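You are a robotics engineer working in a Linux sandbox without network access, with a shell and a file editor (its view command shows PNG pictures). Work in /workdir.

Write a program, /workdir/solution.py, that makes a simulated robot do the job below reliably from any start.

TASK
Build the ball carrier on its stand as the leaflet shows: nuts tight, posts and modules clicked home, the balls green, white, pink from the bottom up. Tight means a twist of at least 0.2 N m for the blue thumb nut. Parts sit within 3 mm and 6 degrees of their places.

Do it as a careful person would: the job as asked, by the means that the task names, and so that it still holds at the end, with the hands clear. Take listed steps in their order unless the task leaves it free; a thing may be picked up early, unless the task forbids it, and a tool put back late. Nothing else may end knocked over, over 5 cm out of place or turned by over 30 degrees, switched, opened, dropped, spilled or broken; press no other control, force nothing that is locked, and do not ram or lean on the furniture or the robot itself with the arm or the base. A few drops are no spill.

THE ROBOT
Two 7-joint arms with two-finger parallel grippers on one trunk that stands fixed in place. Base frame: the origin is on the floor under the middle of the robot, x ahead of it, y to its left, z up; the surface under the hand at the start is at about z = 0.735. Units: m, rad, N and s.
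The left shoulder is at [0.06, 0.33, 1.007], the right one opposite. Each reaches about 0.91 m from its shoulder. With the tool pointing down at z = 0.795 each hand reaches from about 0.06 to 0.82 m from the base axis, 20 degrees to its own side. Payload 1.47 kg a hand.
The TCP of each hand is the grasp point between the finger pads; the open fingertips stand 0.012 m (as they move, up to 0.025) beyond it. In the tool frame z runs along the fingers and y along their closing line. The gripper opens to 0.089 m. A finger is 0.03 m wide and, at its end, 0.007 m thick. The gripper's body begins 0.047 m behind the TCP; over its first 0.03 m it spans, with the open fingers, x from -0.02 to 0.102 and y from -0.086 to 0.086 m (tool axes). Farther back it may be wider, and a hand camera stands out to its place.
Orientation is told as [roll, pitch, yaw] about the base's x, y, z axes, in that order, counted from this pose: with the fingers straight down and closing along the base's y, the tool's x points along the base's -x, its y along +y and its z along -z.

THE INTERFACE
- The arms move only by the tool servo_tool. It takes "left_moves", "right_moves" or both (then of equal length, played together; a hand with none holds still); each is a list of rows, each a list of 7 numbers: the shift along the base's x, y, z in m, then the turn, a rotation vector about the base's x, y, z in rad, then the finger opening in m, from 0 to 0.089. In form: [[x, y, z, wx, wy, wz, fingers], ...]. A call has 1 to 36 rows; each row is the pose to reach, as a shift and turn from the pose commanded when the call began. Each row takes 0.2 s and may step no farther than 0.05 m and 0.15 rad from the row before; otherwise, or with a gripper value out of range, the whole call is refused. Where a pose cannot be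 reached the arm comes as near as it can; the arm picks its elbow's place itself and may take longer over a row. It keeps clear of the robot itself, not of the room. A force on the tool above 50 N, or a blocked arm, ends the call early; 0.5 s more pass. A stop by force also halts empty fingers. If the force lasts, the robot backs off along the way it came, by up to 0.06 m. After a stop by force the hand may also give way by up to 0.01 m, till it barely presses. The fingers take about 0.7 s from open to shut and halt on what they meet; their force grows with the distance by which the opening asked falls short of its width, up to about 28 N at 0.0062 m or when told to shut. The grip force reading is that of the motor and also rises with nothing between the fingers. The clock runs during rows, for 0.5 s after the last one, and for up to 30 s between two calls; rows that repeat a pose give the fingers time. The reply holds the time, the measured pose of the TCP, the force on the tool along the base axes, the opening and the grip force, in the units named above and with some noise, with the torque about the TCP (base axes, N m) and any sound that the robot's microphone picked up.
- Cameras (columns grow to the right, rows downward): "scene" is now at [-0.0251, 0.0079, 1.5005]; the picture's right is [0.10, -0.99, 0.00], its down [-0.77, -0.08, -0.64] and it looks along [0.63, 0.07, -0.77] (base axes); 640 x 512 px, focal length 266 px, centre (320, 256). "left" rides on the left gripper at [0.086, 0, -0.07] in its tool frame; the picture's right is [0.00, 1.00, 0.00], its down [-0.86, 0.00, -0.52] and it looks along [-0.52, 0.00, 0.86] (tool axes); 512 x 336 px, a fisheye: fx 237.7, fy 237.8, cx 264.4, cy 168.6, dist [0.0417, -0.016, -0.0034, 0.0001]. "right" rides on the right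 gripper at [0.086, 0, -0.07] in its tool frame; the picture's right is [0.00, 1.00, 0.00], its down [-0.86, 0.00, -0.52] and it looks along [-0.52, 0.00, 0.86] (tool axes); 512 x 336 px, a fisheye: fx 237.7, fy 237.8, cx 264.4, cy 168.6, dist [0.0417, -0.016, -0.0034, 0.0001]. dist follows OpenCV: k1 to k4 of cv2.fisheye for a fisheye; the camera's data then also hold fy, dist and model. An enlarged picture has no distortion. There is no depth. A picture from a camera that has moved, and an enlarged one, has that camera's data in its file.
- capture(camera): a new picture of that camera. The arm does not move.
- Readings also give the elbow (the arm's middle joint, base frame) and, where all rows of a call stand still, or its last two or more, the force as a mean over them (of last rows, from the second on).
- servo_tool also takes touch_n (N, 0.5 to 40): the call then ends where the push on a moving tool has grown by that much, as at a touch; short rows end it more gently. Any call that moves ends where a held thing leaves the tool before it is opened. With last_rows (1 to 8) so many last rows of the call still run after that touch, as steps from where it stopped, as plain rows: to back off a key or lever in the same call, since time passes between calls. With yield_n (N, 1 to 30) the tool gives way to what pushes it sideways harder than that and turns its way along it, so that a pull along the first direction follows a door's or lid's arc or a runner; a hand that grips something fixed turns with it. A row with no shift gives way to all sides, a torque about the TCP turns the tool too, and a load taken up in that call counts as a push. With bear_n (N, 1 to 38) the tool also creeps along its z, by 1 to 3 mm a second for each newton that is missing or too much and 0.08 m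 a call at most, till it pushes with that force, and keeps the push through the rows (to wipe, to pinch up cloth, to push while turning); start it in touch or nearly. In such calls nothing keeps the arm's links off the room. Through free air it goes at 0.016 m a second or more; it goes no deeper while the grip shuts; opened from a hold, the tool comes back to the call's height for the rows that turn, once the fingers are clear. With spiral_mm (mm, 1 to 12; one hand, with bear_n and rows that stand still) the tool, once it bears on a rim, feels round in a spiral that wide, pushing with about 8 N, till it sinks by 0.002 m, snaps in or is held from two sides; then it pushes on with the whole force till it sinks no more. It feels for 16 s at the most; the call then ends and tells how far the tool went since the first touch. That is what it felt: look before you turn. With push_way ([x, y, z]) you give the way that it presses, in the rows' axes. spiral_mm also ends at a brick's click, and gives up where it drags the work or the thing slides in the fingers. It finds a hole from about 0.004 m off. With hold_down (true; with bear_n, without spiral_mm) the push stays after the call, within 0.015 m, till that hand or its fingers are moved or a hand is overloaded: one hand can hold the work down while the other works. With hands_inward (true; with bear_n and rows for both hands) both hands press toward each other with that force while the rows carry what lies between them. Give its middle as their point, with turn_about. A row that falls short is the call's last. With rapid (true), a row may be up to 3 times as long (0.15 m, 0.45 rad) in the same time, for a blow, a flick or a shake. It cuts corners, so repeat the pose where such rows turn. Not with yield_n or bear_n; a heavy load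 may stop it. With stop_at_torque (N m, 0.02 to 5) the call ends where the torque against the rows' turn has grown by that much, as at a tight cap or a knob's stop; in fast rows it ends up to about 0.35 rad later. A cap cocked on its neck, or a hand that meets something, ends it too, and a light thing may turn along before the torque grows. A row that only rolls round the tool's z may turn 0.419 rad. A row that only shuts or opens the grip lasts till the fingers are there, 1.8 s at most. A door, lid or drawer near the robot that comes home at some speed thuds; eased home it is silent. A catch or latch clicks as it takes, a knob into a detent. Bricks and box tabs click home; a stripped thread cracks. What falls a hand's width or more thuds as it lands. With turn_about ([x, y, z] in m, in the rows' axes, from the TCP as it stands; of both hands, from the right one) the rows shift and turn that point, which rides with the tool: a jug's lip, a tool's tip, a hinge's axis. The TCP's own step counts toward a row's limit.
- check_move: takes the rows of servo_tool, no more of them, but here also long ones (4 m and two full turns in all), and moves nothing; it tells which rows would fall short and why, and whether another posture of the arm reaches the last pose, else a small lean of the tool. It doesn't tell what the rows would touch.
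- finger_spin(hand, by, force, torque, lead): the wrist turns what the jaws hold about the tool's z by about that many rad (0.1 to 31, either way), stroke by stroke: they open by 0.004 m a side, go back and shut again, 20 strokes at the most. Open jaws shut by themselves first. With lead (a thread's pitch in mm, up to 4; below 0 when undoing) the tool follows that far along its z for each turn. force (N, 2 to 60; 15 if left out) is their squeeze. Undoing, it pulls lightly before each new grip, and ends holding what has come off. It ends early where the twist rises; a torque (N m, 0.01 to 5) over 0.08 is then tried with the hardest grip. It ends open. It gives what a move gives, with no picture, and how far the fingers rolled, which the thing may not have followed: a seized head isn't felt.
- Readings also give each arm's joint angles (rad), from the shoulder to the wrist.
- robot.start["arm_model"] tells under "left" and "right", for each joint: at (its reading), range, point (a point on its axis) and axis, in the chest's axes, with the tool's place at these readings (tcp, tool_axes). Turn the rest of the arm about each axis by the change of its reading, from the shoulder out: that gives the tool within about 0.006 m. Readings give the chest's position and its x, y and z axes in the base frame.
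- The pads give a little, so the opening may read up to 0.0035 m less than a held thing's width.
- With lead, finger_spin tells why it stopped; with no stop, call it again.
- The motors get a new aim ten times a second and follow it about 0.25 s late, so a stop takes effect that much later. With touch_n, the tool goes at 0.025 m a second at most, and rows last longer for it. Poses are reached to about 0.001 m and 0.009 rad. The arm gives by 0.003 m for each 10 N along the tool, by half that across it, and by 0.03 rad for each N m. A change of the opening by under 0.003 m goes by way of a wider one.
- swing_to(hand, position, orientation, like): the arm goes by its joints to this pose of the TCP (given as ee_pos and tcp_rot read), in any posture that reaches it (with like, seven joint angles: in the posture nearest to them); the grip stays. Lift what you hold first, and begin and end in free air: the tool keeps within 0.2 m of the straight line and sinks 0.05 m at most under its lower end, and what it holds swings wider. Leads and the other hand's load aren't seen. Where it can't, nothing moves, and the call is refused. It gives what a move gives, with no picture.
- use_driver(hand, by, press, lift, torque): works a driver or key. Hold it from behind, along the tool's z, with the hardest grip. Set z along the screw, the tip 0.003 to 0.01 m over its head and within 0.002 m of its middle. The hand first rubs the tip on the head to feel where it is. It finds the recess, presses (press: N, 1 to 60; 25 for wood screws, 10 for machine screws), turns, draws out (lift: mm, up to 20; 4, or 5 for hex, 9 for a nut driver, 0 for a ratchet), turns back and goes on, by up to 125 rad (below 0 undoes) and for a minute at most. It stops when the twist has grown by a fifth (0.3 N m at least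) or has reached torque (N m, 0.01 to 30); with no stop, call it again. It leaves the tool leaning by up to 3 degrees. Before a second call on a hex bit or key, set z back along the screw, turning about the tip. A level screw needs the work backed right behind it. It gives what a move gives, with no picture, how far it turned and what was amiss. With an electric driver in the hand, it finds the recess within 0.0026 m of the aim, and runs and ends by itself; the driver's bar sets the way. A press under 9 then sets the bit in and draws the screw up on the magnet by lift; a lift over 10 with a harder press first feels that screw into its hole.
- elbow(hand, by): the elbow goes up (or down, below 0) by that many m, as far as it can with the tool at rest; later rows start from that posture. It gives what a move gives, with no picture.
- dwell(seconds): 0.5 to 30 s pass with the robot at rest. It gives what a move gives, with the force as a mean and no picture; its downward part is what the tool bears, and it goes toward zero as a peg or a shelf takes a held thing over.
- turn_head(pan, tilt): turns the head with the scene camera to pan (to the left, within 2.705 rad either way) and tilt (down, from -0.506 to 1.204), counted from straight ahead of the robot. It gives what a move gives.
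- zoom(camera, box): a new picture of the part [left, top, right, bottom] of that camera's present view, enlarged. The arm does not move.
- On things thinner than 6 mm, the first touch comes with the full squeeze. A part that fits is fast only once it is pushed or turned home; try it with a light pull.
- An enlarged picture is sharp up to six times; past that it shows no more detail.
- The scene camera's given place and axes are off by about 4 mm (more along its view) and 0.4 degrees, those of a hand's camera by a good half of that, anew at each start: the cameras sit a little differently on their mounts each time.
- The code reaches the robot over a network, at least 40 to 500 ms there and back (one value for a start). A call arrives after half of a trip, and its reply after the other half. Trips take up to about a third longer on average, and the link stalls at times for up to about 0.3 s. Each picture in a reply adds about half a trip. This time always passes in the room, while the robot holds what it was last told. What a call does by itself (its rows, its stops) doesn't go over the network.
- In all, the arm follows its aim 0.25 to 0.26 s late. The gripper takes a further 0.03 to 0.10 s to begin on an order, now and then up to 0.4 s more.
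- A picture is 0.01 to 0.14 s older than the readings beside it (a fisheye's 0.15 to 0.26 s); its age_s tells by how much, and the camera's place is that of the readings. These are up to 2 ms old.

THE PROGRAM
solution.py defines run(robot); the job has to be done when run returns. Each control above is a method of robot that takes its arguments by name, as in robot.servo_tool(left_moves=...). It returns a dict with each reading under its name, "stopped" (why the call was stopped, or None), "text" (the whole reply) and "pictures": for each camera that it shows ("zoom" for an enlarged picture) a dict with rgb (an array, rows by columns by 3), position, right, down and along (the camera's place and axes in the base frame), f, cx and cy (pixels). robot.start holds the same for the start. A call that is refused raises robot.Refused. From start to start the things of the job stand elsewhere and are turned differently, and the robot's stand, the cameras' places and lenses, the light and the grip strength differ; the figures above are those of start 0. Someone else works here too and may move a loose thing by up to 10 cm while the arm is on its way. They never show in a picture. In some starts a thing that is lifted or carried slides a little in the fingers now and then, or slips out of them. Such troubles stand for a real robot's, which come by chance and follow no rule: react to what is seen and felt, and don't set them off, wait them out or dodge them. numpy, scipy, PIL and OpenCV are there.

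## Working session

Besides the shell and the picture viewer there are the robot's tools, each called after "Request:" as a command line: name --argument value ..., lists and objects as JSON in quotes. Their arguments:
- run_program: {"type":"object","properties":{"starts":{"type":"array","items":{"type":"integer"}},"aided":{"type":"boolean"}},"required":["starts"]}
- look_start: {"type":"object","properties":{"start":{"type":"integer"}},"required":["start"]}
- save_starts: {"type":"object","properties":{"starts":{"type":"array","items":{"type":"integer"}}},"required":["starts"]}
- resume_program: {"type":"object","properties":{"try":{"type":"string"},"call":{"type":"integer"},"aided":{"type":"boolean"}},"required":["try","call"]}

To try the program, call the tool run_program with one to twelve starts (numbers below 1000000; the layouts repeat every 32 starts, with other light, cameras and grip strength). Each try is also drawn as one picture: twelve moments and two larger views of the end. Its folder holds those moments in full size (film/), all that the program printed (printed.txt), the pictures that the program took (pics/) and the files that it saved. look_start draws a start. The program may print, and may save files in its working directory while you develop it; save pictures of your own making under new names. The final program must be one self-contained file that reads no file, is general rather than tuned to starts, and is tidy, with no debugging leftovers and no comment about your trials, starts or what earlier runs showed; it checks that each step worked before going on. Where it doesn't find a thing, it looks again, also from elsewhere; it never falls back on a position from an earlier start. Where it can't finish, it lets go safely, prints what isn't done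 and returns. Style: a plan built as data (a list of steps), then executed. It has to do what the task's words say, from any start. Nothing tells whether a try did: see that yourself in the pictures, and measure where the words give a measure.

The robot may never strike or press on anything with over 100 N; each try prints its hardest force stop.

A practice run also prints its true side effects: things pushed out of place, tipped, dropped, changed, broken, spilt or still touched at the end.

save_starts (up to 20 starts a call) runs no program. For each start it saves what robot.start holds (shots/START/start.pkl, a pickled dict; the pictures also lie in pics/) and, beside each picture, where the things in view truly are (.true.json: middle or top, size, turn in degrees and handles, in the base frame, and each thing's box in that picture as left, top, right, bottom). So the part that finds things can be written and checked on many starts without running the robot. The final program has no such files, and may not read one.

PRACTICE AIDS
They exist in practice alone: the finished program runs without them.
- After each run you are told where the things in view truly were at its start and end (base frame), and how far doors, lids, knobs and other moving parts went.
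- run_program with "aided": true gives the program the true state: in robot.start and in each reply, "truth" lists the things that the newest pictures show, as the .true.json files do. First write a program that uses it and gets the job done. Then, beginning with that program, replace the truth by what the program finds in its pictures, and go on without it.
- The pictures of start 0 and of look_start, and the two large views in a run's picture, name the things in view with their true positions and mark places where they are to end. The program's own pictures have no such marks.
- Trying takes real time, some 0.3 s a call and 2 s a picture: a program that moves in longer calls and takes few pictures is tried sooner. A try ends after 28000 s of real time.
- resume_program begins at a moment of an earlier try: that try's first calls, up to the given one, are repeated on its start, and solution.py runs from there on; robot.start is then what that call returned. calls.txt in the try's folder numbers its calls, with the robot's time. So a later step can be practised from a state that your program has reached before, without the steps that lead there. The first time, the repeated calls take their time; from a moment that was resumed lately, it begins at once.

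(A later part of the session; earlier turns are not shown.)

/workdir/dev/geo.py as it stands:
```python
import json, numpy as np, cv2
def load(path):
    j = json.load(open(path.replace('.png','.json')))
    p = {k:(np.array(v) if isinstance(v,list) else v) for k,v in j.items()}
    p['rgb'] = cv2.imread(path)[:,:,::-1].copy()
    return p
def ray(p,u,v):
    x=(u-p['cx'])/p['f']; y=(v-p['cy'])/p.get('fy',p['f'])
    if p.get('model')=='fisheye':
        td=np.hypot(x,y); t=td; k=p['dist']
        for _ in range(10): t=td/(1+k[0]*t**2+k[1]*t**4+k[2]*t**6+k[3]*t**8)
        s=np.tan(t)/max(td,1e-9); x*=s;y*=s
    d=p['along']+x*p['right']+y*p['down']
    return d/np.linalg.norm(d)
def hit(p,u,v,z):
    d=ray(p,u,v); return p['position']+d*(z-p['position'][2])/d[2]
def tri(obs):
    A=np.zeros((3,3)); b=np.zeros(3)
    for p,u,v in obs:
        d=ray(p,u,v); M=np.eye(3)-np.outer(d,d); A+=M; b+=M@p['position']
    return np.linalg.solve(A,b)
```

```bash
cd /workdir && cat src/85_choosing.py src/90_build.py; for f in dev/mk.py dev/r1.py dev/devlog.py dev/devrun.py dev/ed.py dev/lg.sh; do echo "#### $f"; cat $f; done
```

```text
# ---------------------------------------------------------------- choosing

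EASY = 2.0          # a move that costs less leaves room for error
AWKWARD = 4.5       # a move that costs more is worth some preparation
ROOM = 0.045        # the clear bench that a part is best set down with, on every side


class Planner:
    """Decides which hand moves which part where."""

    def __init__(self, world, arms):
        self.world, self.arms = world, arms
        self.passed = {}

    def carrier(self, index):
        """The carrier as it will be when the plan has come to that step."""
        return np.vstack([self.world.one("stand").skin]
                         + [apply(step.target(self.world), SHAPES[step.part].skin) for step in PLAN[:index]])

    def cloud_at(self, index, *left_out):
        """All that will stand on the bench when the plan has come to that step."""
        return np.vstack([self.carrier(index)] + [
            thing.skin for thing in self.world.standing(*left_out)
            if thing.state == "fixed" or thing.state == "loose" and turn_of(thing.name) >= index])

    def fetch(self, step, without=None, bound=np.inf):
        """The cheapest way to bring a part straight to the carrier."""
        best, berth = None, step.berth(self.world)
        for thing in self.world.named(step.part, "loose"):
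            if thing is not without:
                cloud = self.world.cloud(thing, without)
                best = best_move(self.arms, thing, berth, cloud, best.cost if best else bound) or best
        return best

    def endangered(self):
        """Loose parts that lie in the carrier's way, or will be hard to take once it has grown."""
        for thing in self.world.things:
            if thing.state != "loose" or thing.name in ("chassis", "post"):
                continue
            if length(self.passed.get(thing, UP) - thing.middle) < 5 * MM:
                continue
            index = turn_of(thing.name)
            gap = thing.shape.gap(thing.frame, self.carrier(index)[len(SHAPES["stand"].skin):], 0.13)
            if gap < 8 * MM:
                yield thing
            elif gap < 0.13 and not best_move(self.arms, thing, None, self.cloud_at(index, thing), EASY):
                now = best_move(self.arms, thing, None, self.world.cloud(thing))
                if now and not best_move(self.arms, thing, None, self.cloud_at(index, thing), now.cost + 1):
                    yield thing
            self.passed[thing] = thing.middle

    def hindrances(self, step, cost):
        """Loose parts without which a step would be much easier than that cost."""
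        points = [step.target(self.world)[:3, 3]] + [thing.middle for thing in self.world.named(step.part, "loose")]

        def distance(thing):
            return length(thing.skin[:, None, :2] - np.array(points)[:, :2]).min()

        loose = [thing for thing in self.world.things if thing.state == "loose" and thing.name != "post"]
        for thing in sorted(loose, key=distance):
            if distance(thing) < 0.11 and self.fetch(step, thing, min(cost - 2.5, 2 * AWKWARD)):
                yield thing

    def clear_spots(self, thing, view, cloud):
        """Poses for a part on bare bench, the roomiest first."""
        stand = self.world.one("stand").frame
        grid = level_grid(stand[:3, 3] + [-0.1, 0.03, 0], (0.17, 0.44), 0.02).reshape(-1, 3)
        tree, carrier = cKDTree(cloud[:, :2]), cKDTree(self.carrier(len(PLAN))[:, :2])
        folds = FOLDS.get(thing.name, 0)
        rim = contour(*(thing.shape.high - thing.shape.middle)[:2], 0.01, 0.012)[0] + thing.shape.middle * [1, 1, 0]
        spots = []
        for yaw in np.arange(0, 2 * np.pi / folds, np.pi / 2) if folds else [0.0]:
            points = grid[:, None] + np.vstack([rim, rim / 2]) @ turn(UP * yaw).T
            bare = view.sample(np.full(len(grid), "bench"), points, 1).mean(1)
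            vacated = thing.shape.distances(apply(inverse(thing.frame), points)).min(-1) < 0.02
            bare += vacated.mean(1)
            room = np.minimum(tree.query(points[..., :2])[0], 0.6 * carrier.query(points[..., :2])[0]).min(1)
            reach = np.max([length(grid[:, :2] - arm.shoulder[:2]) for arm in self.arms], 0)
            merit = np.minimum(room, ROOM) - 0.1 * np.maximum(reach - 0.58, 0) - 0.02 * length(grid - thing.middle)
            spots += [(merit[k], pose(grid[k], yaw)) for k in np.flatnonzero((bare > 0.85) & (room > 0.012))]
        chosen = []
        for _, frame in sorted(spots, key=lambda spot: -spot[0]):
            if all(length(frame[:3, 3] - other[:3, 3]) > 0.05 or yaw_of(frame) != yaw_of(other) for other in chosen):
                chosen.append(frame)
                yield frame

    def aside(self, thing, view, bound=np.inf):
        """The cheapest move to a clear spot from which a hand can later fetch the part, and that spot."""
        index, now = turn_of(thing.name), self.world.cloud(thing)
        later, berth = self.cloud_at(index, thing), PLAN[index].berth(self.world)
        takers = [move for arm in self.arms if (move := best_move([arm], thing, None, now, min(bound, 25)))]
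        if not takers:
            return None, None
        arms, least = [move.arm for move in takers], min(move.cost for move in takers)
        best = None, None
        for count, frame in enumerate(islice(self.clear_spots(thing, view, now), 40)):
            onward = best_move(self.arms, replace(thing, frame=frame), berth, later, min(bound - least, 3 * AWKWARD))
            move = onward and best_move(arms, thing, Berth(frame), now, min(bound - onward.cost, least + AWKWARD))
            if move:
                best, bound = (move, frame), move.cost + onward.cost
            if best[0] and bound < least + 0.5 + 0.3 * count:
                break
        return best

    def next_move(self, step, view):
        """The next move toward a step, with the spot on the bench where it ends, if it ends on one."""
        for thing in self.endangered():
            move, spot = self.aside(thing, view)
            if move:
                return move, spot
        direct = self.fetch(step)
        cost = direct.cost if direct else np.inf
        if cost > AWKWARD and not (direct and step.part == "post"):
            for thing in self.hindrances(step, cost):
                move, spot = self.aside(thing, view, 3 * AWKWARD if direct else np.inf)
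                if move:
                    return move, spot
            for thing in self.world.named(step.part, "loose") if step.part != "post" else ():
                move, spot = self.aside(thing, view, cost - 2)
                if move:
                    return move, spot
        if direct is None:
            raise Trouble(f"no hand can bring the {step.part}")
        return direct, None
# ---------------------------------------------------------------- building

MOVES = 16      # the most that one step may take, with all clearing and trying again
TROUBLES = 6    # the most that may go wrong in one step


class Builder:
    """Works through the plan."""

    def __init__(self, robot):
        self.link, self.world = Link(robot), World()
        self.mover = Mover(self.link, self.world)
        self.lookout = Lookout(self.link, self.world, self.mover)
        self.planner = Planner(self.world, self.mover.arms)
        self.handler = Handler(self.link, self.world, self.mover, self.lookout)

    def persist(self, attempt, *arguments):
        """Repeat an attempt till it tells that it is through; after a trouble, get clear first."""
        troubles, pending = 0, False
        for _ in range(MOVES):
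            try:
                if pending:
                    self.handler.recover()
                    pending = False
                if attempt(*arguments):
                    return
            except (Trouble, self.link.robot.Refused) as trouble:
                log("TROUBLE", trouble)
                troubles, pending = troubles + 1, True
                if troubles >= TROUBLES:
                    raise Trouble(str(trouble))
        raise Trouble("it took too many moves")

    def advance(self, step):
        """Make the next move toward a step. Tells whether that was its last."""
        self.lookout.refresh()
        move, spot = self.planner.next_move(step, self.lookout.view)
        log("MOVE", move.thing.name, move.arm.side, move.pick.lean, move.cost, move.thing.frame, "to", spot)
        hold = self.handler.take(move)
        if spot is None:
            self.handler.mount(hold, step)
        else:
            self.handler.put_down(hold, spot)
        return spot is None
#### dev/mk.py
# usage: mk.py runfile LAST [run step]  -> solution.py (with embedded state)
import sys,glob,zlib,base64,pickle,py_compile
rf,last=sys.argv[1],int(sys.argv[2])
s='\n\n'.join(open(f).read() for f in sorted(glob.glob('/workdir/src/*.py'))+['/workdir/dev/devlog.py','/workdir/dev/devrun.py',rf])+f'\nLAST={last}\n'
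if len(sys.argv)>3:
    d=open(f'/workdir/runs/{sys.argv[3]}/state{int(sys.argv[4]):02d}.pkl','rb').read()
    s+='STATE=%r\n'%base64.b64encode(zlib.compress(d)); print('resume call',pickle.loads(d)['n'])
open('/workdir/solution.py','w').write(s); py_compile.compile('/workdir/solution.py',doraise=True)
#### dev/r1.py
def run(robot):
    b=Builder(robot); i=-1
    try:
        b.persist(b.lookout.survey)
        for i in range(LAST):
            log('=== STEP',i,PLAN[i].part,'real',round(time.time()-_L['t0']))
            pickle.dump([(t.name,t.frame,t.state) for t in b.world.things],open('world%02d.pkl'%i,'wb'))
            try: b.persist(b.advance,PLAN[i])
            except Trouble as e:
                if i not in (1,2,4,5,6,7,9): raise
                print('skipped',i,e); b.handler.recover()
                b.world.things[:]=[t for t in b.world.things if t.state!='lost']
        for a in b.mover.arms: b.mover.park(a)
        b.lookout.overview()
        print('all done')
    except Trouble as e: print('stopped at',i,e)
    except Exception:
        import traceback; print('CRASH at',i,traceback.format_exc()[-900:])
    print('calls',_L['n'],'real',round(time.time()-_L['t0']),'sounds',''.join(s[0] for s in b.link.sounds))
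#### dev/devlog.py
import pickle, time, base64, zlib
def _fmt(v):
    if isinstance(v,np.ndarray) and v.shape==(4,4):
        rv=np.degrees(turn_between(pose(yaw=yaw_of(v)),v))
        return '[%.1f %.1f %.1f y%.1f%s]'%(*(v[:3,3]-[0,0,TABLE_Z])*1e3,np.degrees(yaw_of(v)),' t%.1f,%.1f'%tuple(rv[:2]) if length(rv)>0.05 else '')
    if isinstance(v,np.ndarray): return '('+' '.join('%.2f'%x for x in v.ravel())+')'
    if isinstance(v,float): return '%.2f'%v
    return str(v)
_L={'n':0,'t':0,'f':None,'t0':time.time()}
def log(*a):
    if _L['f'] is None: _L['f']=open('log.txt','w')
    _L['f'].write('%d t%.0f '%(_L['n'],_L['t'])+' '.join(map(_fmt,a))+'\n'); _L['f'].flush()
_call=Link.call
def _logged(self,control,**k):
    _L['n']+=1
    r=_call(self,control,**k)
    _L['t']=r.get('clock',_L['t'])
    keep=[l for l in r['text'].split('\n') if l.strip() and not l.startswith(('left_','right_','chest','head','clock','left joints','right joints'))]
    if keep and control not in ('zoom','capture'): log('   >',control,' / '.join(keep).replace('the force on the tool changed by as much as was asked','TOUCH').split('; the commanded pose')[0][:300], *[l for l in keep if 'ound' in l or 'hear' in l])
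    if control not in ('zoom','capture'):
        if 'g' not in _L: _L['g']=open('arms.txt','w')
        _L['g'].write('%d %s %s\n'%(_L['n'],control,' '.join('%s %s %s q %s e %s w %s'%(h[0],r[h+'_ee_pos'],r[h+'_tcp_rot'],r[h+'_joint angles'],r[h+'_elbow'],r[h+'_gripper_width']) for h in ('left','right') if h+'_moves' in k or k.get('hand')==h))); _L['g'].flush()
    if 'truth' in r: _L['truth']=r['truth']
    return r
Link.call=_logged
#### dev/devrun.py
STATE=None
def _save(b,i):
    import copy
    st=dict(i=i,n=_L['n'],things=b.world.things and [(t.name,t.frame,t.state) for t in b.world.things],mount=b.lookout.mount,
            lens={k:(v if k!='rgb' else v.shape) for k,v in b.lookout.lens.items()},
            arms=[dict(mount=a.mount,bench=a.bench,parked=a.parked,opening=a.opening,aim=a.aim,lens={k:(v if k!='rgb' else v.shape) for k,v in a.lens.items()}) for a in b.mover.arms])
    pickle.dump(st,open('state%02d.pkl'%i,'wb')); log('STATE',i,'call',_L['n'])
def _lens(d): return dict(d,rgb=np.full(d['rgb'],100,np.uint8))
def _restore(robot,st):
    robot.start.setdefault('pictures',{})
    for side,a in zip(('left','right'),st['arms']): robot.start['pictures'][side]=_lens(a['lens'])
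    if 'left_ee_pos' not in robot.start: robot.start.update(robot.dwell(seconds=0.5)|{'pictures':robot.start['pictures']}); _L['n']+=1
    b=Builder(robot); _L['n']+=st['n']
    b.world.things+=[Thing(*t) for t in st['things']]; b.lookout.mount=st['mount']; b.lookout.lens=_lens(st['lens'])
    for arm,a in zip(b.mover.arms,st['arms']): arm.mount,arm.bench,arm.parked,arm.opening,arm.aim=a['mount'],a['bench'],a['parked'],a['opening'],a['aim']
    return b
def _start(robot):
    if STATE:
        st=pickle.loads(zlib.decompress(base64.b64decode(STATE))); return _restore(robot,st),st['i']
    b=Builder(robot); b.lookout.survey(); return b,0
#### dev/ed.py
def edit(f,*pairs):
    s=open('/workdir/src/'+f).read()
    for a,b in pairs:
        assert s.count(a)==1,(f,a,s.count(a))
        s=s.replace(a,b)
    open('/workdir/src/'+f,'w').write(s)
def between(f,a,b,new):
    s=open('/workdir/src/'+f).read(); i=s.index(a); j=s.index(b,i) if b else len(s)
    open('/workdir/src/'+f,'w').write(s[:i]+new+s[j:])
#### dev/lg.sh
#!/bin/bash
# lg.sh run fromstep tostep [pattern]
grep -v "doubt" /workdir/runs/$1/log.txt | sed 's/the commanded pose.*//; s/stopped in row [0-9]* ([a-z]* hand)://; s/servo_tool//; s/ elbow / e/; s/the [a-z]* tool went since the first touch/went/; s/it sank and bears again, or is held from two sides/SANK/; s/ heard: [a-z]*$//' | awk -v a="STEP $2 " -v b="STEP $3 " 'index($0,a){p=1} index($0,b){p=0} p' | grep -E "${4:-.}" | cut -c1-190
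```

```bash
cd /workdir; ls; ls dev; nproc; free -g
```

```text
__pycache__
dev
pics
runs
shots
solution.py
src
start0
build.sh
common.py
devlog.py
devrun.py
e1.py
ed.py
geo.py
lg.sh
m8.pkl
mk.py
models.py
mont.py
nutstat.py
orth.py
pic.py
probestat.py
r1.py
r_data.py
r_exp.py
r_survey.py
revstat.py
rv.py
t1.py
t10.py
t11.py
t12.py
t2.py
t3.py
t4.py
t5.py
t6.py
t7.py
t8.py
t9.py
top.py
xlib.py
xlib2.py
2
               total        used        free      shared  buff/cache   available
Mem:               3           0           3           0           0           3
Swap:              0           0           0
```

```bash
cd /workdir && ls runs | tr '\n' ' '; echo; for r in runs/01[3-7]_start*; do grep -H -B1 -E "TROUBLE.*(left the hand|did not come up|left the tool|leaves)" $r/log.txt 2>/dev/null | grep TROUBLE | cut -c1-150; done; grep -h "TROUBLE" runs/017_start*/log.txt | cut -d' ' -f3- | cut -c1-90 | sort | uniq -c | sort -rn
```

```text
002_start1 003_start0 004_start0 005_start0 006_start0 007_start8 008_start0 008_start1 008_start18 008_start2 009_start11 009_start13 009_start14 009_start15 009_start17 009_start3 009_start4 009_start5 009_start50 009_start6 009_start7 009_start9 010_start11 010_start15 011_start11 011_start5 012_start5 013_start11 013_start17 013_start5 013_start7 014_start5 015_start5 016_start5 017_start0 017_start1 017_start11 017_start13 017_start17 017_start2 017_start3 017_start5 017_start7 017_start9 
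runs/017_start11/log.txt:50 t127 TROUBLE the battery has left the hand
runs/017_start11/log.txt:406 t997 TROUBLE stopped in row 8 (left hand): the held thing left the tool; the commanded pose is now the measured one
runs/017_start2/log.txt:70 t171 TROUBLE stopped in row 24 (right hand): the held thing left the tool; the commanded pose is now the measured one
runs/017_start2/log.txt:852 t1694 TROUBLE stopped in row 10 (left hand): the held thing left the tool; the commanded pose is now the measured one
runs/017_start2/log.txt:918 t1829 TROUBLE stopped in row 12 (left hand): the held thing left the tool; the commanded pose is now the measured one
runs/017_start5/log.txt:493 t1187 TROUBLE stopped in row 15 (right hand): the held thing left the tool; the commanded pose is now the measured one
     51 TROUBLE the deck could not be measured
     12 TROUBLE out of reach
     12 TROUBLE no hand can bring the motor
     10 TROUBLE the nut is nowhere to be seen
      6 TROUBLE the pink ball is not where it was
      6 TROUBLE the jaws did not close on the nut
      6 TROUBLE no clear way for the hand
      5 TROUBLE no hand can bring the nut
      4 TROUBLE the headlamp did not go home
      3 TROUBLE the nut did not go home
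      3 TROUBLE no hand can bring the post
      2 TROUBLE the post is not where it was
      2 TROUBLE the nut did not come tight
      2 TROUBLE the headlamp lies otherwise than was planned for
      2 TROUBLE the chassis is not where it was
      1 TROUBLE the wheelset is not where it was
      1 TROUBLE the nut lies otherwise than was planned for
      1 TROUBLE the jaws did not close on the battery
      1 TROUBLE the headlamp is not where it was
      1 TROUBLE the battery has left the hand
      1 TROUBLE stopped in row 8 (left hand): the held thing left the tool; the commanded pose is 
      1 TROUBLE stopped in row 24 (right hand): the held thing left the tool; the commanded pose i
      1 TROUBLE stopped in row 15 (right hand): the held thing left the tool; the commanded pose i
      1 TROUBLE stopped in row 12 (left hand): the held thing left the tool; the commanded pose is
      1 TROUBLE stopped in row 10 (left hand): the held thing left the tool; the commanded pose is
      1 TROUBLE a finger met something on its way to the teal frame
```

```bash
cd /workdir && cat dev/rv.py dev/pic.py dev/common.py dev/t8.py; ls runs/017_start11 | head -40; tail -5 runs/017_start11/printed.txt
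```

```text
exec(open('/workdir/dev/common.py').read())
from geo import load
from pic import picmap
import re
def fr(s):
    p=s.replace('y','').replace('t','').replace(',',' ').split(); v=list(map(float,p))
    f=pose([v[0]*MM,v[1]*MM,0.735+v[2]*MM],np.radians(v[3]))
    return moved(f,rotation_vector=np.radians([v[4],v[5],0])) if len(v)>4 else f
def records(run,kinds=('review',)):
    R=f'/workdir/runs/{run}/'; pm=picmap(run); M={}; out=[]; B={s:View(load(R+f'pics/000_{s}.png')).bench for s in ('left','right')}
    tools={}
    for l in open(R+'arms.txt'):
        m=re.match(r'(\d+) \w+ ([lr]) (\[.*?\]) (\[.*?\]) q.* w (\S+)',l)
        if m: tools[int(m.group(1))]=(pose(eval(m.group(3)),rotation=Rotation.from_euler('xyz',eval(m.group(4))).as_matrix()@POINTING_DOWN),float(m.group(5)))
    for l in open(R+'log.txt'):
        w=l.split()
        if w[2]=='calibrated':
            a=[list(map(float,x.split())) for x in re.findall(r'\(([^)]*)\)',l)]; M[w[3]]=pose(np.array(a[0])*MM,rotation=turn(np.radians(a[1])))
        if w[2]=='MOVE': m=re.search(r'MOVE (.*) (left|right)',l); name,side=m.groups()
        if w[2] in kinds:
            n=int(w[0]); v=View(load(pm[n]),M[side],B[side]); tool,width=tools[max(k for k in tools if k<n)]
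            v.jaws=[(jaws_shape(round(width/MM)),tool)]
            out.append(dict(n=n,kind=w[2],name=name,view=v,tool=tool,frames=[fr(s) for s in re.findall(r'\[([^]]*)\]',l)],run=run,line=l))
    return out
def sheet(ims,cols,f='/tmp/m.png'):
    H=max(i.shape[0] for i in ims); W=max(i.shape[1] for i in ims); M=np.zeros((-(-len(ims)//cols)*H,cols*W,3),np.uint8)
    for k,i in enumerate(ims): M[k//cols*H:k//cols*H+i.shape[0],k%cols*W:k%cols*W+i.shape[1]]=i
    cv2.imwrite(f,M)
# pic.py run cols scale call...  -> /tmp/m.png
import sys,glob,cv2,numpy as np
def picmap(run):
    R=f'/workdir/runs/{run}/'; calls=[int(l.split()[0]) for l in open(R+'calls.txt') if l.split()[-1]=='zoom']
    fs=sorted(glob.glob(R+'pics/*zoom.png'),key=lambda f:int(f.split('/')[-1].split('_')[0]))
    if len(calls)!=len(fs): print('mismatch',len(calls),len(fs))
    return dict(zip(calls,fs))
if __name__=='__main__':
    cols,sc=int(sys.argv[2]),float(sys.argv[3]); ims=[]; run=sys.argv[1]
    for c in sys.argv[4:]:
        if ':' in c: run,c=c.split(':')
        i=cv2.imread(picmap(run)[int(c)]); i=(255*(i/255.)**0.8).astype(np.uint8)
        i=cv2.resize(i,None,fx=sc,fy=sc,interpolation=cv2.INTER_AREA if sc<1 else cv2.INTER_CUBIC); cv2.putText(i,c,(3,14),0,0.5,(0,255,255),1); ims.append(i)
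    H=max(i.shape[0] for i in ims); W=max(i.shape[1] for i in ims); M=np.zeros((-(-len(ims)//cols)*H,cols*W,3),np.uint8)
    for k,i in enumerate(ims): M[k//cols*H:k//cols*H+i.shape[0],k%cols*W:k%cols*W+i.shape[1]]=i
    cv2.imwrite('/tmp/m.png',M)
import glob, pickle, sys, inspect
for f in sorted(glob.glob('/workdir/src/*.py')): exec(compile(open(f).read(),f,'exec'))
exec(open('/workdir/dev/models.py').read())
sys.path.insert(0,'/workdir/dev')
from orth import pack
np.set_printoptions(precision=2,suppress=True,linewidth=200)
def draw(view,shape,frame,others=(),scale=1.0,reach=1.5,im=None):
    if im is None: im=(255*(view.picture['rgb'][:,:,::-1]/255.)**0.75).astype(np.uint8)
    im=cv2.resize(im,None,fx=scale,fy=scale,interpolation=cv2.INTER_AREA if scale<1 else cv2.INTER_CUBIC)
    P,N,C=outline(view,shape,frame,others)
    if len(P):
        o,w=edge_offsets(view,P,N,C,reach*MM)
        for (u,v),oo,ww in zip((view.project(P)*scale-0.5),o,w):
            cv2.circle(im,(int(u*8),int(v*8)),8,(0,255,0) if ww>0.5 and abs(oo)<max(0.5*MM,view.pixel_size(P[0])) else (0,0,255),-1,cv2.LINE_AA,3)
    return im
def fitdims(views,builder,frame,names,freedom=LYING,reaches=(3,2,1.2,1,1),pitch=2.5,**init):
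    d={k:v.default for k,v in inspect.signature(builder).parameters.items()}; d.update(init); d0=dict(d)
    frames=frame if isinstance(frame,list) else [frame]; groups=views if isinstance(frame,list) else [views]
    for reach in reaches:
        sh=Shape(builder(**d),pitch); alts=[Shape(builder(**{**d,k:d[k]+1e-5}),pitch) for k in names]
        R=[];O=[];W=[]
        for gi,(vs,fr) in enumerate(zip(groups,frames)):
          for v in vs:
            P,N,C=outline(v,sh,fr)
            if not len(P): continue
            o,w=edge_offsets(v,P,N,C,reach*MM)
            cores=apply(fr,sh.edges[0]); rr=sh.edges[4]
            idx=np.array([np.argmin(length(cores+rr[:,None]*n-p)) for p,n in zip(P,N)])
            cols=[(dot((a.edges[0]-sh.edges[0])[idx]@fr[:3,:3].T,N)+(a.edges[4]-rr)[idx])/1e-8 if len(a.edges[0])==len(rr) else np.zeros(len(P)) for a in alts]
            Jp=np.zeros((len(P),6*len(frames))); Jp[:,6*gi:6*gi+6]=np.hstack([N,np.cross(P-fr[:3,3],N)])
            R.append(np.hstack([Jp,np.array(cols).T.reshape(len(P),-1)]));O.append(o);W.append(w)
        R,O,W=map(np.concatenate,(R,O,W))
        st=robust_step(R,O,W,max(reach/2,0.5)*MM,[*freedom]*len(frames)+[3*MM]*len(names),np.r_[np.zeros(6*len(frames)),[(d[k]-d0[k])*MM for k in names]])
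        frames=[moved(fr,st[6*i:6*i+3],st[6*i+3:6*i+6]) for i,fr in enumerate(frames)]
        for k,s in zip(names,st[6*len(frames):]): d[k]+=s/MM
    res=O-R@st; ok=(W>0.5)&(abs(res)<0.5*MM)
    print(builder.__name__,{k:round(float(d[k]),2) for k in names},'inl %.2f rms %.3f'%(ok.mean(),res[ok].std()/MM),[(f[:3,3]*1000,round(np.degrees(yaw_of(f)),1)) for f in frames])
    return Shape(builder(**d),pitch),(frames if isinstance(frame,list) else frames[0])
def show_mount(m): return m[:3,3]*1000, np.degrees(turn_between(np.eye(4),m))
# offline planner check on true layouts
exec(open('/workdir/dev/t6.py').read().split("if __name__")[0])
STANDS={0:(611,105),1:(610,207),2:(574,109),3:(528,63),4:(619,160),5:(516,14),6:(672,55),7:(516,58),9:(567,119),11:(627,53),13:(571,152),14:(529,174),15:(677,118),17:(585,108),18:(523,108),8:(522,210)}
class FakeArm(Arm):
    def __init__(s,side): s.side=side; s.sign=1 if side=='left' else -1; s.shoulder=np.array([0.06,s.sign*0.33,1.007]); s.shunned=[]
class FakeView:
    def __init__(s,c): s.c=c
    def sample(s,col,p,b): return ((p[...,0]>s.c[0]-0.265)&(p[...,1]>s.c[1]-0.44)).astype(float)
def layout(k):
    w=World(); c=np.array([*STANDS[k],735])*MM
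    for n,d,yaw in (('stand',(0,0),-90),('post holder',(58,-300),90),('ball tray',(-10,-300),90),('wheel tray',(33,274),90),('gear',(-77,505),0),('leaflet',(148,10),0),('leaflet',(148,800),0)):
        w.things.append(Thing(n,pose(c+np.array([*d,0])*MM,np.radians(yaw)),'fixed'))
    for x in (-69,-23,23,69): w.things.append(Thing('post',w.one('post holder').frame@pose([x*MM,0,0.015])))
    for n,ts in truth(k).items():
        for t in ts:
            if n not in SHAPES: continue
            yaw=np.radians(t['yaw']); p=np.array(t['centre'])-turn(UP*yaw)@SHAPES[n].middle; p[2]=max(0.735,p[2]) if n=='wheelset' or 'ball' in n else 0.735
            w.things.append(Thing(n,pose(p,yaw)))
    return w,FakeView(c)
def log(*a): pass
if __name__=='__main__':
  arms=[FakeArm('left'),FakeArm('right')]
  for k in map(int,sys.argv[1].split(',')):
    w,view=layout(k); out=[]; T0=time.time(); P=Planner(w,arms)
    for st in PLAN:
        t0=time.time()
        for tries in range(8):
            try: move,spot=P.next_move(st,view)
            except Trouble as e: out.append('%s:NONE'%st.part); move=None; break
            if spot is None: break
            out.append('<%s %s%d/%.1f to %d,%d>'%(move.thing.name,move.arm.side[0],move.pick.lean,move.cost,*(spot[:2,3]*1e3))); move.thing.frame=spot
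        th=move.thing if move else w.named(st.part,'loose')[0]
        if move:
            a=move.arm; berth=st.berth(w)
            s=moved(th.frame@move.pick.tool,UP*LIFT); g=moved(berth.frame@move.place.tool,UP*berth.hover)
            r=route(a,s,g,None,move.pick.width,w.cloud(th),(th.shape,inverse(move.pick.tool)))
            if move.cost>1.5 or not r: out.append('%s:%s%d/%.1f%s'%(st.part[:6],a.side[0],move.pick.lean,move.cost,'' if r else ' NOROUTE'))
        th.frame=st.target(w); th.state='built'
        if time.time()-t0>10: out.append('[%s %.0fs]'%(st.part[:4],time.time()-t0))
    print(k,' '.join(out),'%.0fs'%(time.time()-T0),flush=True)
arms.txt
calls.txt
film
film.png
log.txt
pics
printed.txt
solution.py
world00.pkl
world01.pkl
world02.pkl
world03.pkl
world04.pkl
world05.pkl
world06.pkl
world07.pkl
world08.pkl
world09.pkl
world10.pkl
world11.pkl
world12.pkl
world13.pkl
world14.pkl
world15.pkl
world16.pkl
world17.pkl
world18.pkl
world19.pkl
skipped 4 the nut is nowhere to be seen
all done
calls 672 real 1299 sounds sssssssstpp
```

```bash
cd /workdir && for a in "11 50" "11 406" "2 70" "2 852" "2 918" "5 493"; do set -- $a; echo "== $a"; awk -v n=$2 '$1>=n-14 && $1<=n+12' runs/017_start$1/log.txt | grep -v doubt | cut -c1-210; done; grep -l "left the\|thud" runs/01[0-6]*/log.txt
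```

```text
== 11 50
39 t103 fixture post holder 0.93 [682.9 -240.4 0.0 y90.0] [685.0 -248.9 0.0 y89.0]
39 t103 === STEP 0 chassis real 108
43 t110 MOVE battery left 0 0.00 [610.5 205.9 -0.0 y45.8] to [402.5 -129.0 -0.0 y90.0]
46 t120 inspect battery 0.94 [611.6 205.7 0.0 y46.5] [610.5 205.9 -0.0 y45.8]
49 t125 closed 51.90 52.00 (16.50) (-0.89 0.80 1.15) elbow (3.45 12.04 -1.03)
50 t127 TROUBLE the battery has left the hand
56 t135 found battery [609.3 208.5 -0.0 y43.6]
56 t135 MOVE battery left 0 0.00 [609.3 208.5 -0.0 y43.6] to [402.5 -129.0 -0.0 y90.0]
59 t144 inspect battery 0.93 [610.3 207.9 0.0 y44.8] [609.3 208.5 -0.0 y43.6]
62 t150 closed 52.20 52.00 (17.90) (-0.37 -0.90 0.25) elbow (1.28 7.26 1.57)
== 11 406
394 t973 verify 0.72 [627.2 -50.1 52.7 y-88.9 t0.8,-2.4] [624.4 -50.1 56.0 y-89.0]
394 t973 === STEP 8 battery real 873
398 t978 MOVE battery left 0 0.00 [402.5 -129.0 -0.0 y90.0] to None
401 t988 inspect battery 0.92 [401.9 -129.5 0.0 y90.0] [402.5 -129.0 -0.0 y90.0]
404 t993 closed 52.20 52.00 (17.70) (-0.37 -0.23 -0.15) elbow (3.85 0.64 1.53)
406 t997    > servo_tool stopped in row 8 (left hand): the held thing left the tool
406 t997 TROUBLE stopped in row 8 (left hand): the held thing left the tool; the commanded pose is now the measured one
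412 t1005 found battery [425.0 -167.0 -0.0 y146.8]
412 t1005 MOVE battery left 0 0.00 [425.0 -167.0 -0.0 y146.8] to None
415 t1013 inspect battery 0.92 [425.5 -167.1 0.0 y144.9] [425.0 -167.0 -0.0 y146.8]
418 t1019 closed 51.90 52.00 (17.20) (-0.21 0.50 -1.35) elbow (4.80 5.22 -1.84)
== 2 70
61 t145 MOVE receiver right 0 0.00 [647.4 12.9 -0.0 y61.6] to [311.7 279.7 0.0 y0.0]
64 t157 inspect receiver 0.76 [648.8 11.3 -0.0 y60.7] [647.4 12.9 -0.0 y61.6]
67 t163 closed 48.50 48.00 (27.30) (0.10 -0.52 -0.45) elbow (1.01 -3.35 0.78)
70 t171    > servo_tool stopped in row 24 (right hand): the held thing left the tool
70 t171 TROUBLE stopped in row 24 (right hand): the held thing left the tool; the commanded pose is now the measured one
76 t180 found receiver [327.7 262.3 0.0 y146.5]
76 t180 MOVE chassis left 0 0.00 [466.0 244.7 -0.0 y-81.7] to None
79 t190 inspect chassis 0.59 [467.6 243.9 0.0 y-81.8] [466.0 244.7 -0.0 y-81.7]
82 t198 closed 54.20 54.00 (28.00) (-0.07 -0.49 0.80) elbow (0.28 4.48 0.19)
== 2 852
844 t1676 MOVE battery left 0 0.00 [361.7 -32.9 0.0 y15.1] to None
847 t1684 inspect battery 0.92 [361.7 -33.2 0.0 y15.5] [361.7 -32.9 0.0 y15.1]
850 t1690 closed 51.80 52.00 (27.70) (-0.03 -0.43 1.15) elbow (1.69 4.41 -1.19)
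852 t1694    > servo_tool stopped in row 10 (left hand): the held thing left the tool
852 t1694 TROUBLE stopped in row 10 (left hand): the held thing left the tool; the commanded pose is now the measured one
853 t1696    > servo_tool heard: thud heard: thud
== 2 918
904 t1801 closed 54.10 52.00 (24.20) (-0.13 0.06 -0.15) elbow (4.46 0.73 1.41)
904 t1801 TROUBLE the jaws did not close on the battery
910 t1810 MOVE battery left 0 0.00 [451.1 -124.4 -0.0 y80.1] to None
913 t1818 inspect battery 0.63 [450.7 -123.9 0.0 y74.6] [451.1 -124.4 -0.0 y80.1]
916 t1824 closed 51.90 52.00 (27.60) (-0.08 -1.13 0.15) elbow (7.18 4.52 -1.26)
918 t1829    > servo_tool stopped in row 12 (left hand): the held thing left the tool
918 t1829 TROUBLE stopped in row 12 (left hand): the held thing left the tool; the commanded pose is now the measured one
== 5 493
481 t1160 verify 0.79 [523.4 29.8 126.9 y-90.3 t-0.3,0.1] [523.4 29.4 126.0 y-90.2]
481 t1160 === STEP 15 purple frame real 1028
485 t1166 MOVE purple frame right 0 0.00 [324.6 189.1 -0.0 y58.1] to None
488 t1175 inspect purple frame 0.68 [325.8 187.9 0.0 y58.0] [324.6 189.1 -0.0 y58.1]
491 t1181 closed 64.80 64.40 (22.40) (0.22 -0.50 1.57) elbow (2.52 -1.93 0.82)
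493 t1187    > servo_tool heard: thud / stopped in row 15 (right hand): the held thing left the tool heard: thud
493 t1187 TROUBLE stopped in row 15 (right hand): the held thing left the tool; the commanded pose is now the measured one
499 t1194 found purple frame [327.3 187.9 -0.0 y53.9]
499 t1194 MOVE purple frame right 0 0.00 [327.3 187.9 -0.0 y53.9] to None
502 t1205 inspect purple frame 0.69 [328.4 186.9 0.0 y53.7] [327.3 187.9 -0.0 y53.9]
505 t1211 closed 64.70 64.40 (22.30) (-0.39 -0.84 0.37) elbow (6.76 -2.34 -2.58)
runs/013_start11/log.txt
```

```bash
cd /workdir && bash dev/lg.sh 017_start11 13 20 | grep -v "TOUCH$" | tail -75
```

```text
526 t1217 === STEP 13 post real 1066
530 t1223 MOVE post right 10 0.78 [682.8 -171.4 15.0 y90.0] to None
533 t1232 inspect post 0.98 [682.6 -171.2 14.9 y90.0 t0.1,0.1] [682.8 -171.4 15.0 y90.0]
536 t1238 closed 12.00 11.80 (16.20) (-0.11 -0.08 0.03) e(-2.34 18.04 -1.10)
540 t1247 review [649.7 52.7 79.7 y-89.1 t-0.1,-0.2] kept 0.62 [649.1 52.2 79.5 y-88.9 t-0.3,-0.3] slid 0.65 [648.9 51.9 79.0 y-89.1 t-1.2,1.2] 12.00
541 t1247 sight deck 0.78 [621.8 59.7 46.0 y-89.0] [622.7 59.3 46.0 y-88.8]
543 t1251 above [649.3 55.2 68.7 y-88.9 t-0.2,-0.2] [647.9 54.2 56.0 y-89.0]
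544 t1254 lowered 0.70 [648.6 54.7 56.7 y-88.9 t-0.2,-0.3] (0.10 1.60 -0.60) (0.06 -0.04 -0.03)
545 t1254 seated True [648.6 54.7 56.7 y-88.9 t-0.2,-0.3] [647.9 54.2 56.0 y-89.0]
548 t1257 verify 0.84 [647.9 53.7 56.8 y-89.0 t-0.9,1.3] [647.9 54.2 56.0 y-89.0]
548 t1257 === STEP 14 teal frame real 1095
552 t1262 MOVE teal frame left 0 0.00 [417.3 105.4 -0.0 y72.4] to None
555 t1270 inspect teal frame 0.75 [417.4 105.2 0.0 y72.3] [417.3 105.4 -0.0 y72.4]
558 t1275 closed 64.90 64.40 (18.20) (-0.15 -0.16 -0.93) e(2.08 1.32 -0.72)
562 t1288 review [621.0 79.4 244.7 y-89.3 t-0.2,-0.1] kept 0.69 [620.4 81.2 244.7 y-89.2 t-0.3,-0.0] slid 0.71 [620.4 81.0 244.8 y-89.4 t-1.1,0.2] 64.90
563 t1288 sight deck 0.80 [622.8 61.1 46.0 y-89.0] [621.8 59.7 46.0 y-89.0]
565 t1291 above [621.3 80.7 234.5 y-89.2 t-0.3,-0.0] [622.4 81.1 126.0 y-89.0]
566 t1298 lowered 43.96 [622.4 80.8 170.0 y-89.2 t-0.3,-0.0] (-0.90 0.90 -1.50) (-0.02 0.02 -0.01)
566 t1298 seated False [622.4 80.8 170.0 y-89.2 t-0.3,-0.0] [622.4 81.1 126.0 y-89.0]
569 t1301 verify 0.78 [622.0 80.9 127.5 y-89.2 t-0.4,-4.0] [622.4 81.1 126.0 y-89.0]
569 t1301 === STEP 15 purple frame real 1133
573 t1308 MOVE purple frame left 0 0.33 [417.7 278.4 -0.0 y65.3] to None
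576 t1317 inspect purple frame 0.81 [419.0 277.7 0.0 y65.6] [417.7 278.4 -0.0 y65.3]
579 t1322 closed 64.80 64.40 (18.30) (0.26 -0.07 -0.53) e(0.75 -0.30 1.78)
583 t1334 review [623.3 82.4 244.8 y-88.8] kept 0.64 [622.8 83.3 244.9 y-88.7 t-0.2,0.0] slid 0.73 [622.8 83.3 245.5 y-88.6 t-1.4,0.0] 64.80
584 t1334 sight deck 0.83 [622.7 61.0 46.0 y-89.1] [622.8 61.1 46.0 y-89.0]
586 t1338 above [623.3 82.2 235.0 y-88.8 t-0.2,0.0] [622.4 81.0 208.0 y-89.1]
587 t1342 lowered 0.08 [622.8 81.3 208.1 y-89.2 t-0.2,0.0] (1.20 -0.20 0.30) (-0.02 -0.01 0.01)
587 t1342 seated False [622.8 81.3 208.1 y-89.2 t-0.2,0.0] [622.4 81.0 208.0 y-89.1]
590 t1345 verify 0.82 [622.4 81.5 208.6 y-89.3 t-0.5,0.2] [622.4 81.0 208.0 y-89.1]
590 t1345 === STEP 16 green ball real 1170
594 t1352 MOVE green ball right 0 1.65 [623.3 -385.4 0.0 y0.5] to None
597 t1361 inspect green ball 0.95 [624.1 -384.4 0.0 y0.0] [623.3 -385.4 0.0 y0.5]
600 t1367 closed 51.60 52.00 (14.40) (-0.27 0.19 1.25) e(0.38 5.60 -1.68)
604 t1380 sight deck 0.86 [622.4 59.1 46.0 y-89.2] [622.7 61.0 46.0 y-89.1]
606 t1383 above [622.8 79.2 219.6 y-89.0 t0.2,-0.2] [622.2 79.1 56.0 y-89.2]
607 t1385 lowered 148.44 [622.5 78.8 204.5 y-89.0 t0.2,-0.2] (-1.50 -0.80 -0.20) (0.01 0.01 0.01)
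607 t1385 seated False [622.5 78.8 204.5 y-89.0 t0.2,-0.2] [622.2 79.1 56.0 y-89.2]
608 t1386    >  heard: thud
610 t1388 verify 0.92 [625.6 79.0 56.1 y-89.2 t0.0,1.4] [622.2 79.1 56.0 y-89.2]
610 t1388 === STEP 17 white ball real 1199
614 t1393 MOVE white ball right 0 1.63 [739.2 -267.9 -0.0 y0.5] to None
617 t1403 inspect white ball 0.71 [740.5 -267.2 0.0 y0.0] [739.2 -267.9 -0.0 y0.5]
620 t1408 closed 51.50 52.00 (14.40) (0.25 -0.08 -0.25) e(1.05 2.30 0.13)
623 t1418 sight deck 0.84 [621.8 59.7 46.0 y-89.2] [622.4 59.1 46.0 y-89.2]
625 t1421 above [622.6 79.8 220.1 y-89.4] [621.5 79.7 108.0 y-89.2]
626 t1423 lowered 96.42 [621.6 79.7 204.4 y-89.4] (-0.10 0.10 -0.80) (-0.01 0.02 0.00)
626 t1423 seated False [621.6 79.7 204.4 y-89.4] [621.5 79.7 108.0 y-89.2]
629 t1426 verify 0.52 [619.9 79.6 108.4 y-89.2 t0.0,-0.7] [621.5 79.7 108.0 y-89.2]
629 t1426 === STEP 18 pink ball real 1231
633 t1431 MOVE pink ball right 0 1.62 [505.8 -362.1 -0.0 y0.5] to None
636 t1441 inspect pink ball 0.93 [506.9 -361.6 0.0 y0.0] [505.8 -362.1 -0.0 y0.5]
639 t1447 closed 51.70 52.00 (13.60) (-1.06 0.29 0.55) e(0.13 -1.53 1.58)
642 t1456 sight deck 0.78 [621.9 59.5 46.0 y-89.2] [621.8 59.7 46.0 y-89.2]
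644 t1459 above [621.5 79.1 219.4 y-89.0] [621.6 79.5 160.0 y-89.2]
645 t1462 lowered 44.73 [621.8 79.3 204.7 y-89.0] (0.60 -0.50 0.10) (0.01 0.00 0.01)
645 t1462 seated False [621.8 79.3 204.7 y-89.0] [621.6 79.5 160.0 y-89.2]
648 t1465 verify 0.21 [622.8 81.0 159.7 y-89.2 t-0.6,0.5] [621.6 79.5 160.0 y-89.2]
648 t1465 === STEP 19 cross real 1263
652 t1470 MOVE cross left 0 0.04 [422.8 447.0 -0.0 y35.9] to None
655 t1477 inspect cross 0.72 [423.0 445.6 0.0 y36.2] [422.8 447.0 -0.0 y35.9]
658 t1483 closed 17.50 17.70 (16.20) (-0.01 0.39 -1.23) e(-1.19 -0.75 0.55)
661 t1491 review [623.0 79.2 245.9 y-89.4 t-0.1,-0.2] kept 0.84 [621.4 79.3 245.8 y-89.3 t-0.1,-0.0] slid 0.83 [621.5 79.3 245.6 y-89.2 t-0.0,0.2] 17.50
662 t1491 sight deck 0.75 [622.2 61.1 46.0 y-89.1] [621.9 59.5 46.0 y-89.2]
664 t1495 above [621.6 80.0 235.0 y-89.3 t-0.1,-0.0] [621.9 81.1 218.0 y-89.1]
665 t1497    >  heard: pop, pop /  TOUCH heard: pop, pop
665 t1497 lowered 1.41 [622.2 80.4 219.4 y-89.3] (0.30 -0.20 0.00) (0.01 0.01 -0.01)
665 t1497 seated False [622.2 80.4 219.4 y-89.3] [621.9 81.1 218.0 y-89.1]
668 t1500 verify 0.90 [622.1 81.2 218.4 y-88.9 t-0.1,1.7] [621.9 81.1 218.0 y-89.1]
```

```bash
cd /workdir && bash dev/lg.sh 017_start5 14 20 'above|lowered|verify|STEP|heard|TROUBLE' | tail -50; grep -c pop runs/01*/log.txt
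```

```text
461 t1116 === STEP 14 teal frame real 1001
477 t1149 above [522.8 30.0 235.5 y-90.2 t-0.2,0.2] [523.4 29.4 126.0 y-90.2]
478 t1156 lowered 44.78 [523.7 29.3 170.8 y-90.2 t-0.2,0.2] (-0.20 -0.70 0.10) (-0.02 0.01 -0.03)
481 t1160 verify 0.79 [523.4 29.8 126.9 y-90.3 t-0.3,0.1] [523.4 29.4 126.0 y-90.2]
481 t1160 === STEP 15 purple frame real 1028
493 t1187    >  heard: thud /  the held thing left the tool
493 t1187 TROUBLE  the held thing left the tool; 
511 t1222 above [523.4 30.3 234.6 y-90.4 t0.1,0.1] [523.3 29.6 208.0 y-90.2]
512 t1224 lowered 23.51 [523.7 30.5 231.5 y-90.4 t0.0,0.1] (0.10 0.40 -0.50) (-0.01 0.03 0.00)
518 t1232 above [523.2 29.1 233.4 y-90.2 t0.2,-0.0] [523.3 29.6 208.0 y-90.2]
519 t1234 lowered 22.38 [522.9 28.9 230.4 y-90.2 t0.2,-0.0] (0.10 0.40 -0.50) (0.00 -0.02 0.02)
525 t1242 above [524.2 31.0 236.0 y-90.5 t0.1,-0.1] [523.3 31.1 207.9 y-90.3]
526 t1243 lowered 23.81 [524.3 30.7 231.7 y-90.5 t0.0,-0.1] (-0.30 -0.40 1.10) (-0.02 0.01 0.00)
532 t1251 above [523.2 28.4 234.2 y-90.2 t0.1,-0.1] [523.5 28.1 207.8 y-90.2]
533 t1255 lowered 0.60 [524.4 29.3 208.4 y-90.2 t0.1,-0.1] (-0.80 -0.70 0.90) (-0.04 0.00 0.02)
536 t1258 verify 0.83 [524.2 30.8 210.8 y-90.3 t0.1,-0.0] [523.4 29.6 207.8 y-90.2]
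536 t1258 === STEP 16 green ball real 1112
552 t1298 above [523.9 30.3 220.2 y-90.5 t0.1,-0.1] [523.4 29.9 56.0 y-90.3]
553 t1300 lowered 149.62 [523.0 30.3 205.5 y-90.5 t0.1,-0.1] (-0.40 1.20 0.40) (-0.01 0.04 0.02)
554 t1301    >  heard: thud
556 t1303 verify 1.00 [524.1 30.3 55.9 y-90.3 t-0.2,0.3] [523.4 29.9 56.0 y-90.3]
556 t1303 === STEP 17 white ball real 1141
572 t1342 above [524.0 29.9 219.4 y-90.3 t-0.0,-0.1] [524.0 30.0 107.4 y-90.4]
573 t1344 lowered 97.55 [523.6 30.9 204.7 y-90.3 t-0.0,-0.1] (-0.10 -0.40 -0.70) (-0.03 0.02 -0.02)
574 t1346    >  heard: thud
576 t1348 verify 0.00 [524.0 30.0 107.4 y-90.4] [524.0 30.0 107.4 y-90.4]
576 t1348 === STEP 18 pink ball real 1171
590 t1383 TROUBLE the deck could not be measured
596 t1401 above [282.1 -120.9 14.4 y0.1 t0.0,-0.2] [282.7 -121.2 0.0 y0.0]
597 t1404 lowered -5.00 [283.2 -121.3 -5.0 y0.1 t0.0,-0.2] (-0.10 -0.30 0.20) (0.01 -0.01 0.05)
615 t1446 TROUBLE the deck could not be measured
621 t1464 above [282.6 -122.0 12.7 y0.2 t0.1,0.0] [282.9 -121.8 0.0 y0.0]
622 t1467 lowered -0.10 [283.1 -121.9 -0.1 y0.2 t0.1,0.0] (-0.90 0.90 0.00) (0.01 0.05 -0.01)
640 t1510 TROUBLE the deck could not be measured
646 t1528 above [283.8 -122.6 13.1 y-0.0] [282.9 -122.3 0.0 y0.0]
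647 t1531 lowered -0.10 [282.5 -121.4 -0.1 y-0.0] (-0.60 0.10 0.00) (-0.02 0.05 -0.01)
665 t1574 TROUBLE the deck could not be measured
671 t1592 above [281.6 -122.5 13.2 y0.1 t0.1,-0.1] [282.2 -121.7 0.0 y0.0]
672 t1594 lowered 0.00 [281.9 -121.9 0.0 y0.1 t0.1,-0.1] (0.10 -0.30 -0.10) (0.00 0.01 -0.02)
690 t1636 TROUBLE the deck could not be measured
696 t1654 above [281.9 -123.3 12.8 y0.2 t-0.1,-0.1] [281.9 -122.3 0.0 y0.0]
697 t1657 lowered 0.20 [280.5 -122.8 0.2 y0.2 t-0.1,0.1] (0.10 -0.10 0.90) (-0.04 -0.01 -0.03)
715 t1699 TROUBLE the deck could not be measured
runs/010_start11/log.txt:0
runs/010_start15/log.txt:0
runs/011_start11/log.txt:0
runs/011_start5/log.txt:0
runs/012_start5/log.txt:0
runs/013_start11/log.txt:2
runs/013_start5/log.txt:0
runs/013_start7/log.txt:0
runs/015_start5/log.txt:0
runs/017_start0/log.txt:0
runs/017_start1/log.txt:0
runs/017_start11/log.txt:1
runs/017_start13/log.txt:1
runs/017_start17/log.txt:0
runs/017_start2/log.txt:0
runs/017_start3/log.txt:0
runs/017_start5/log.txt:0
runs/017_start7/log.txt:0
runs/017_start9/log.txt:0
```

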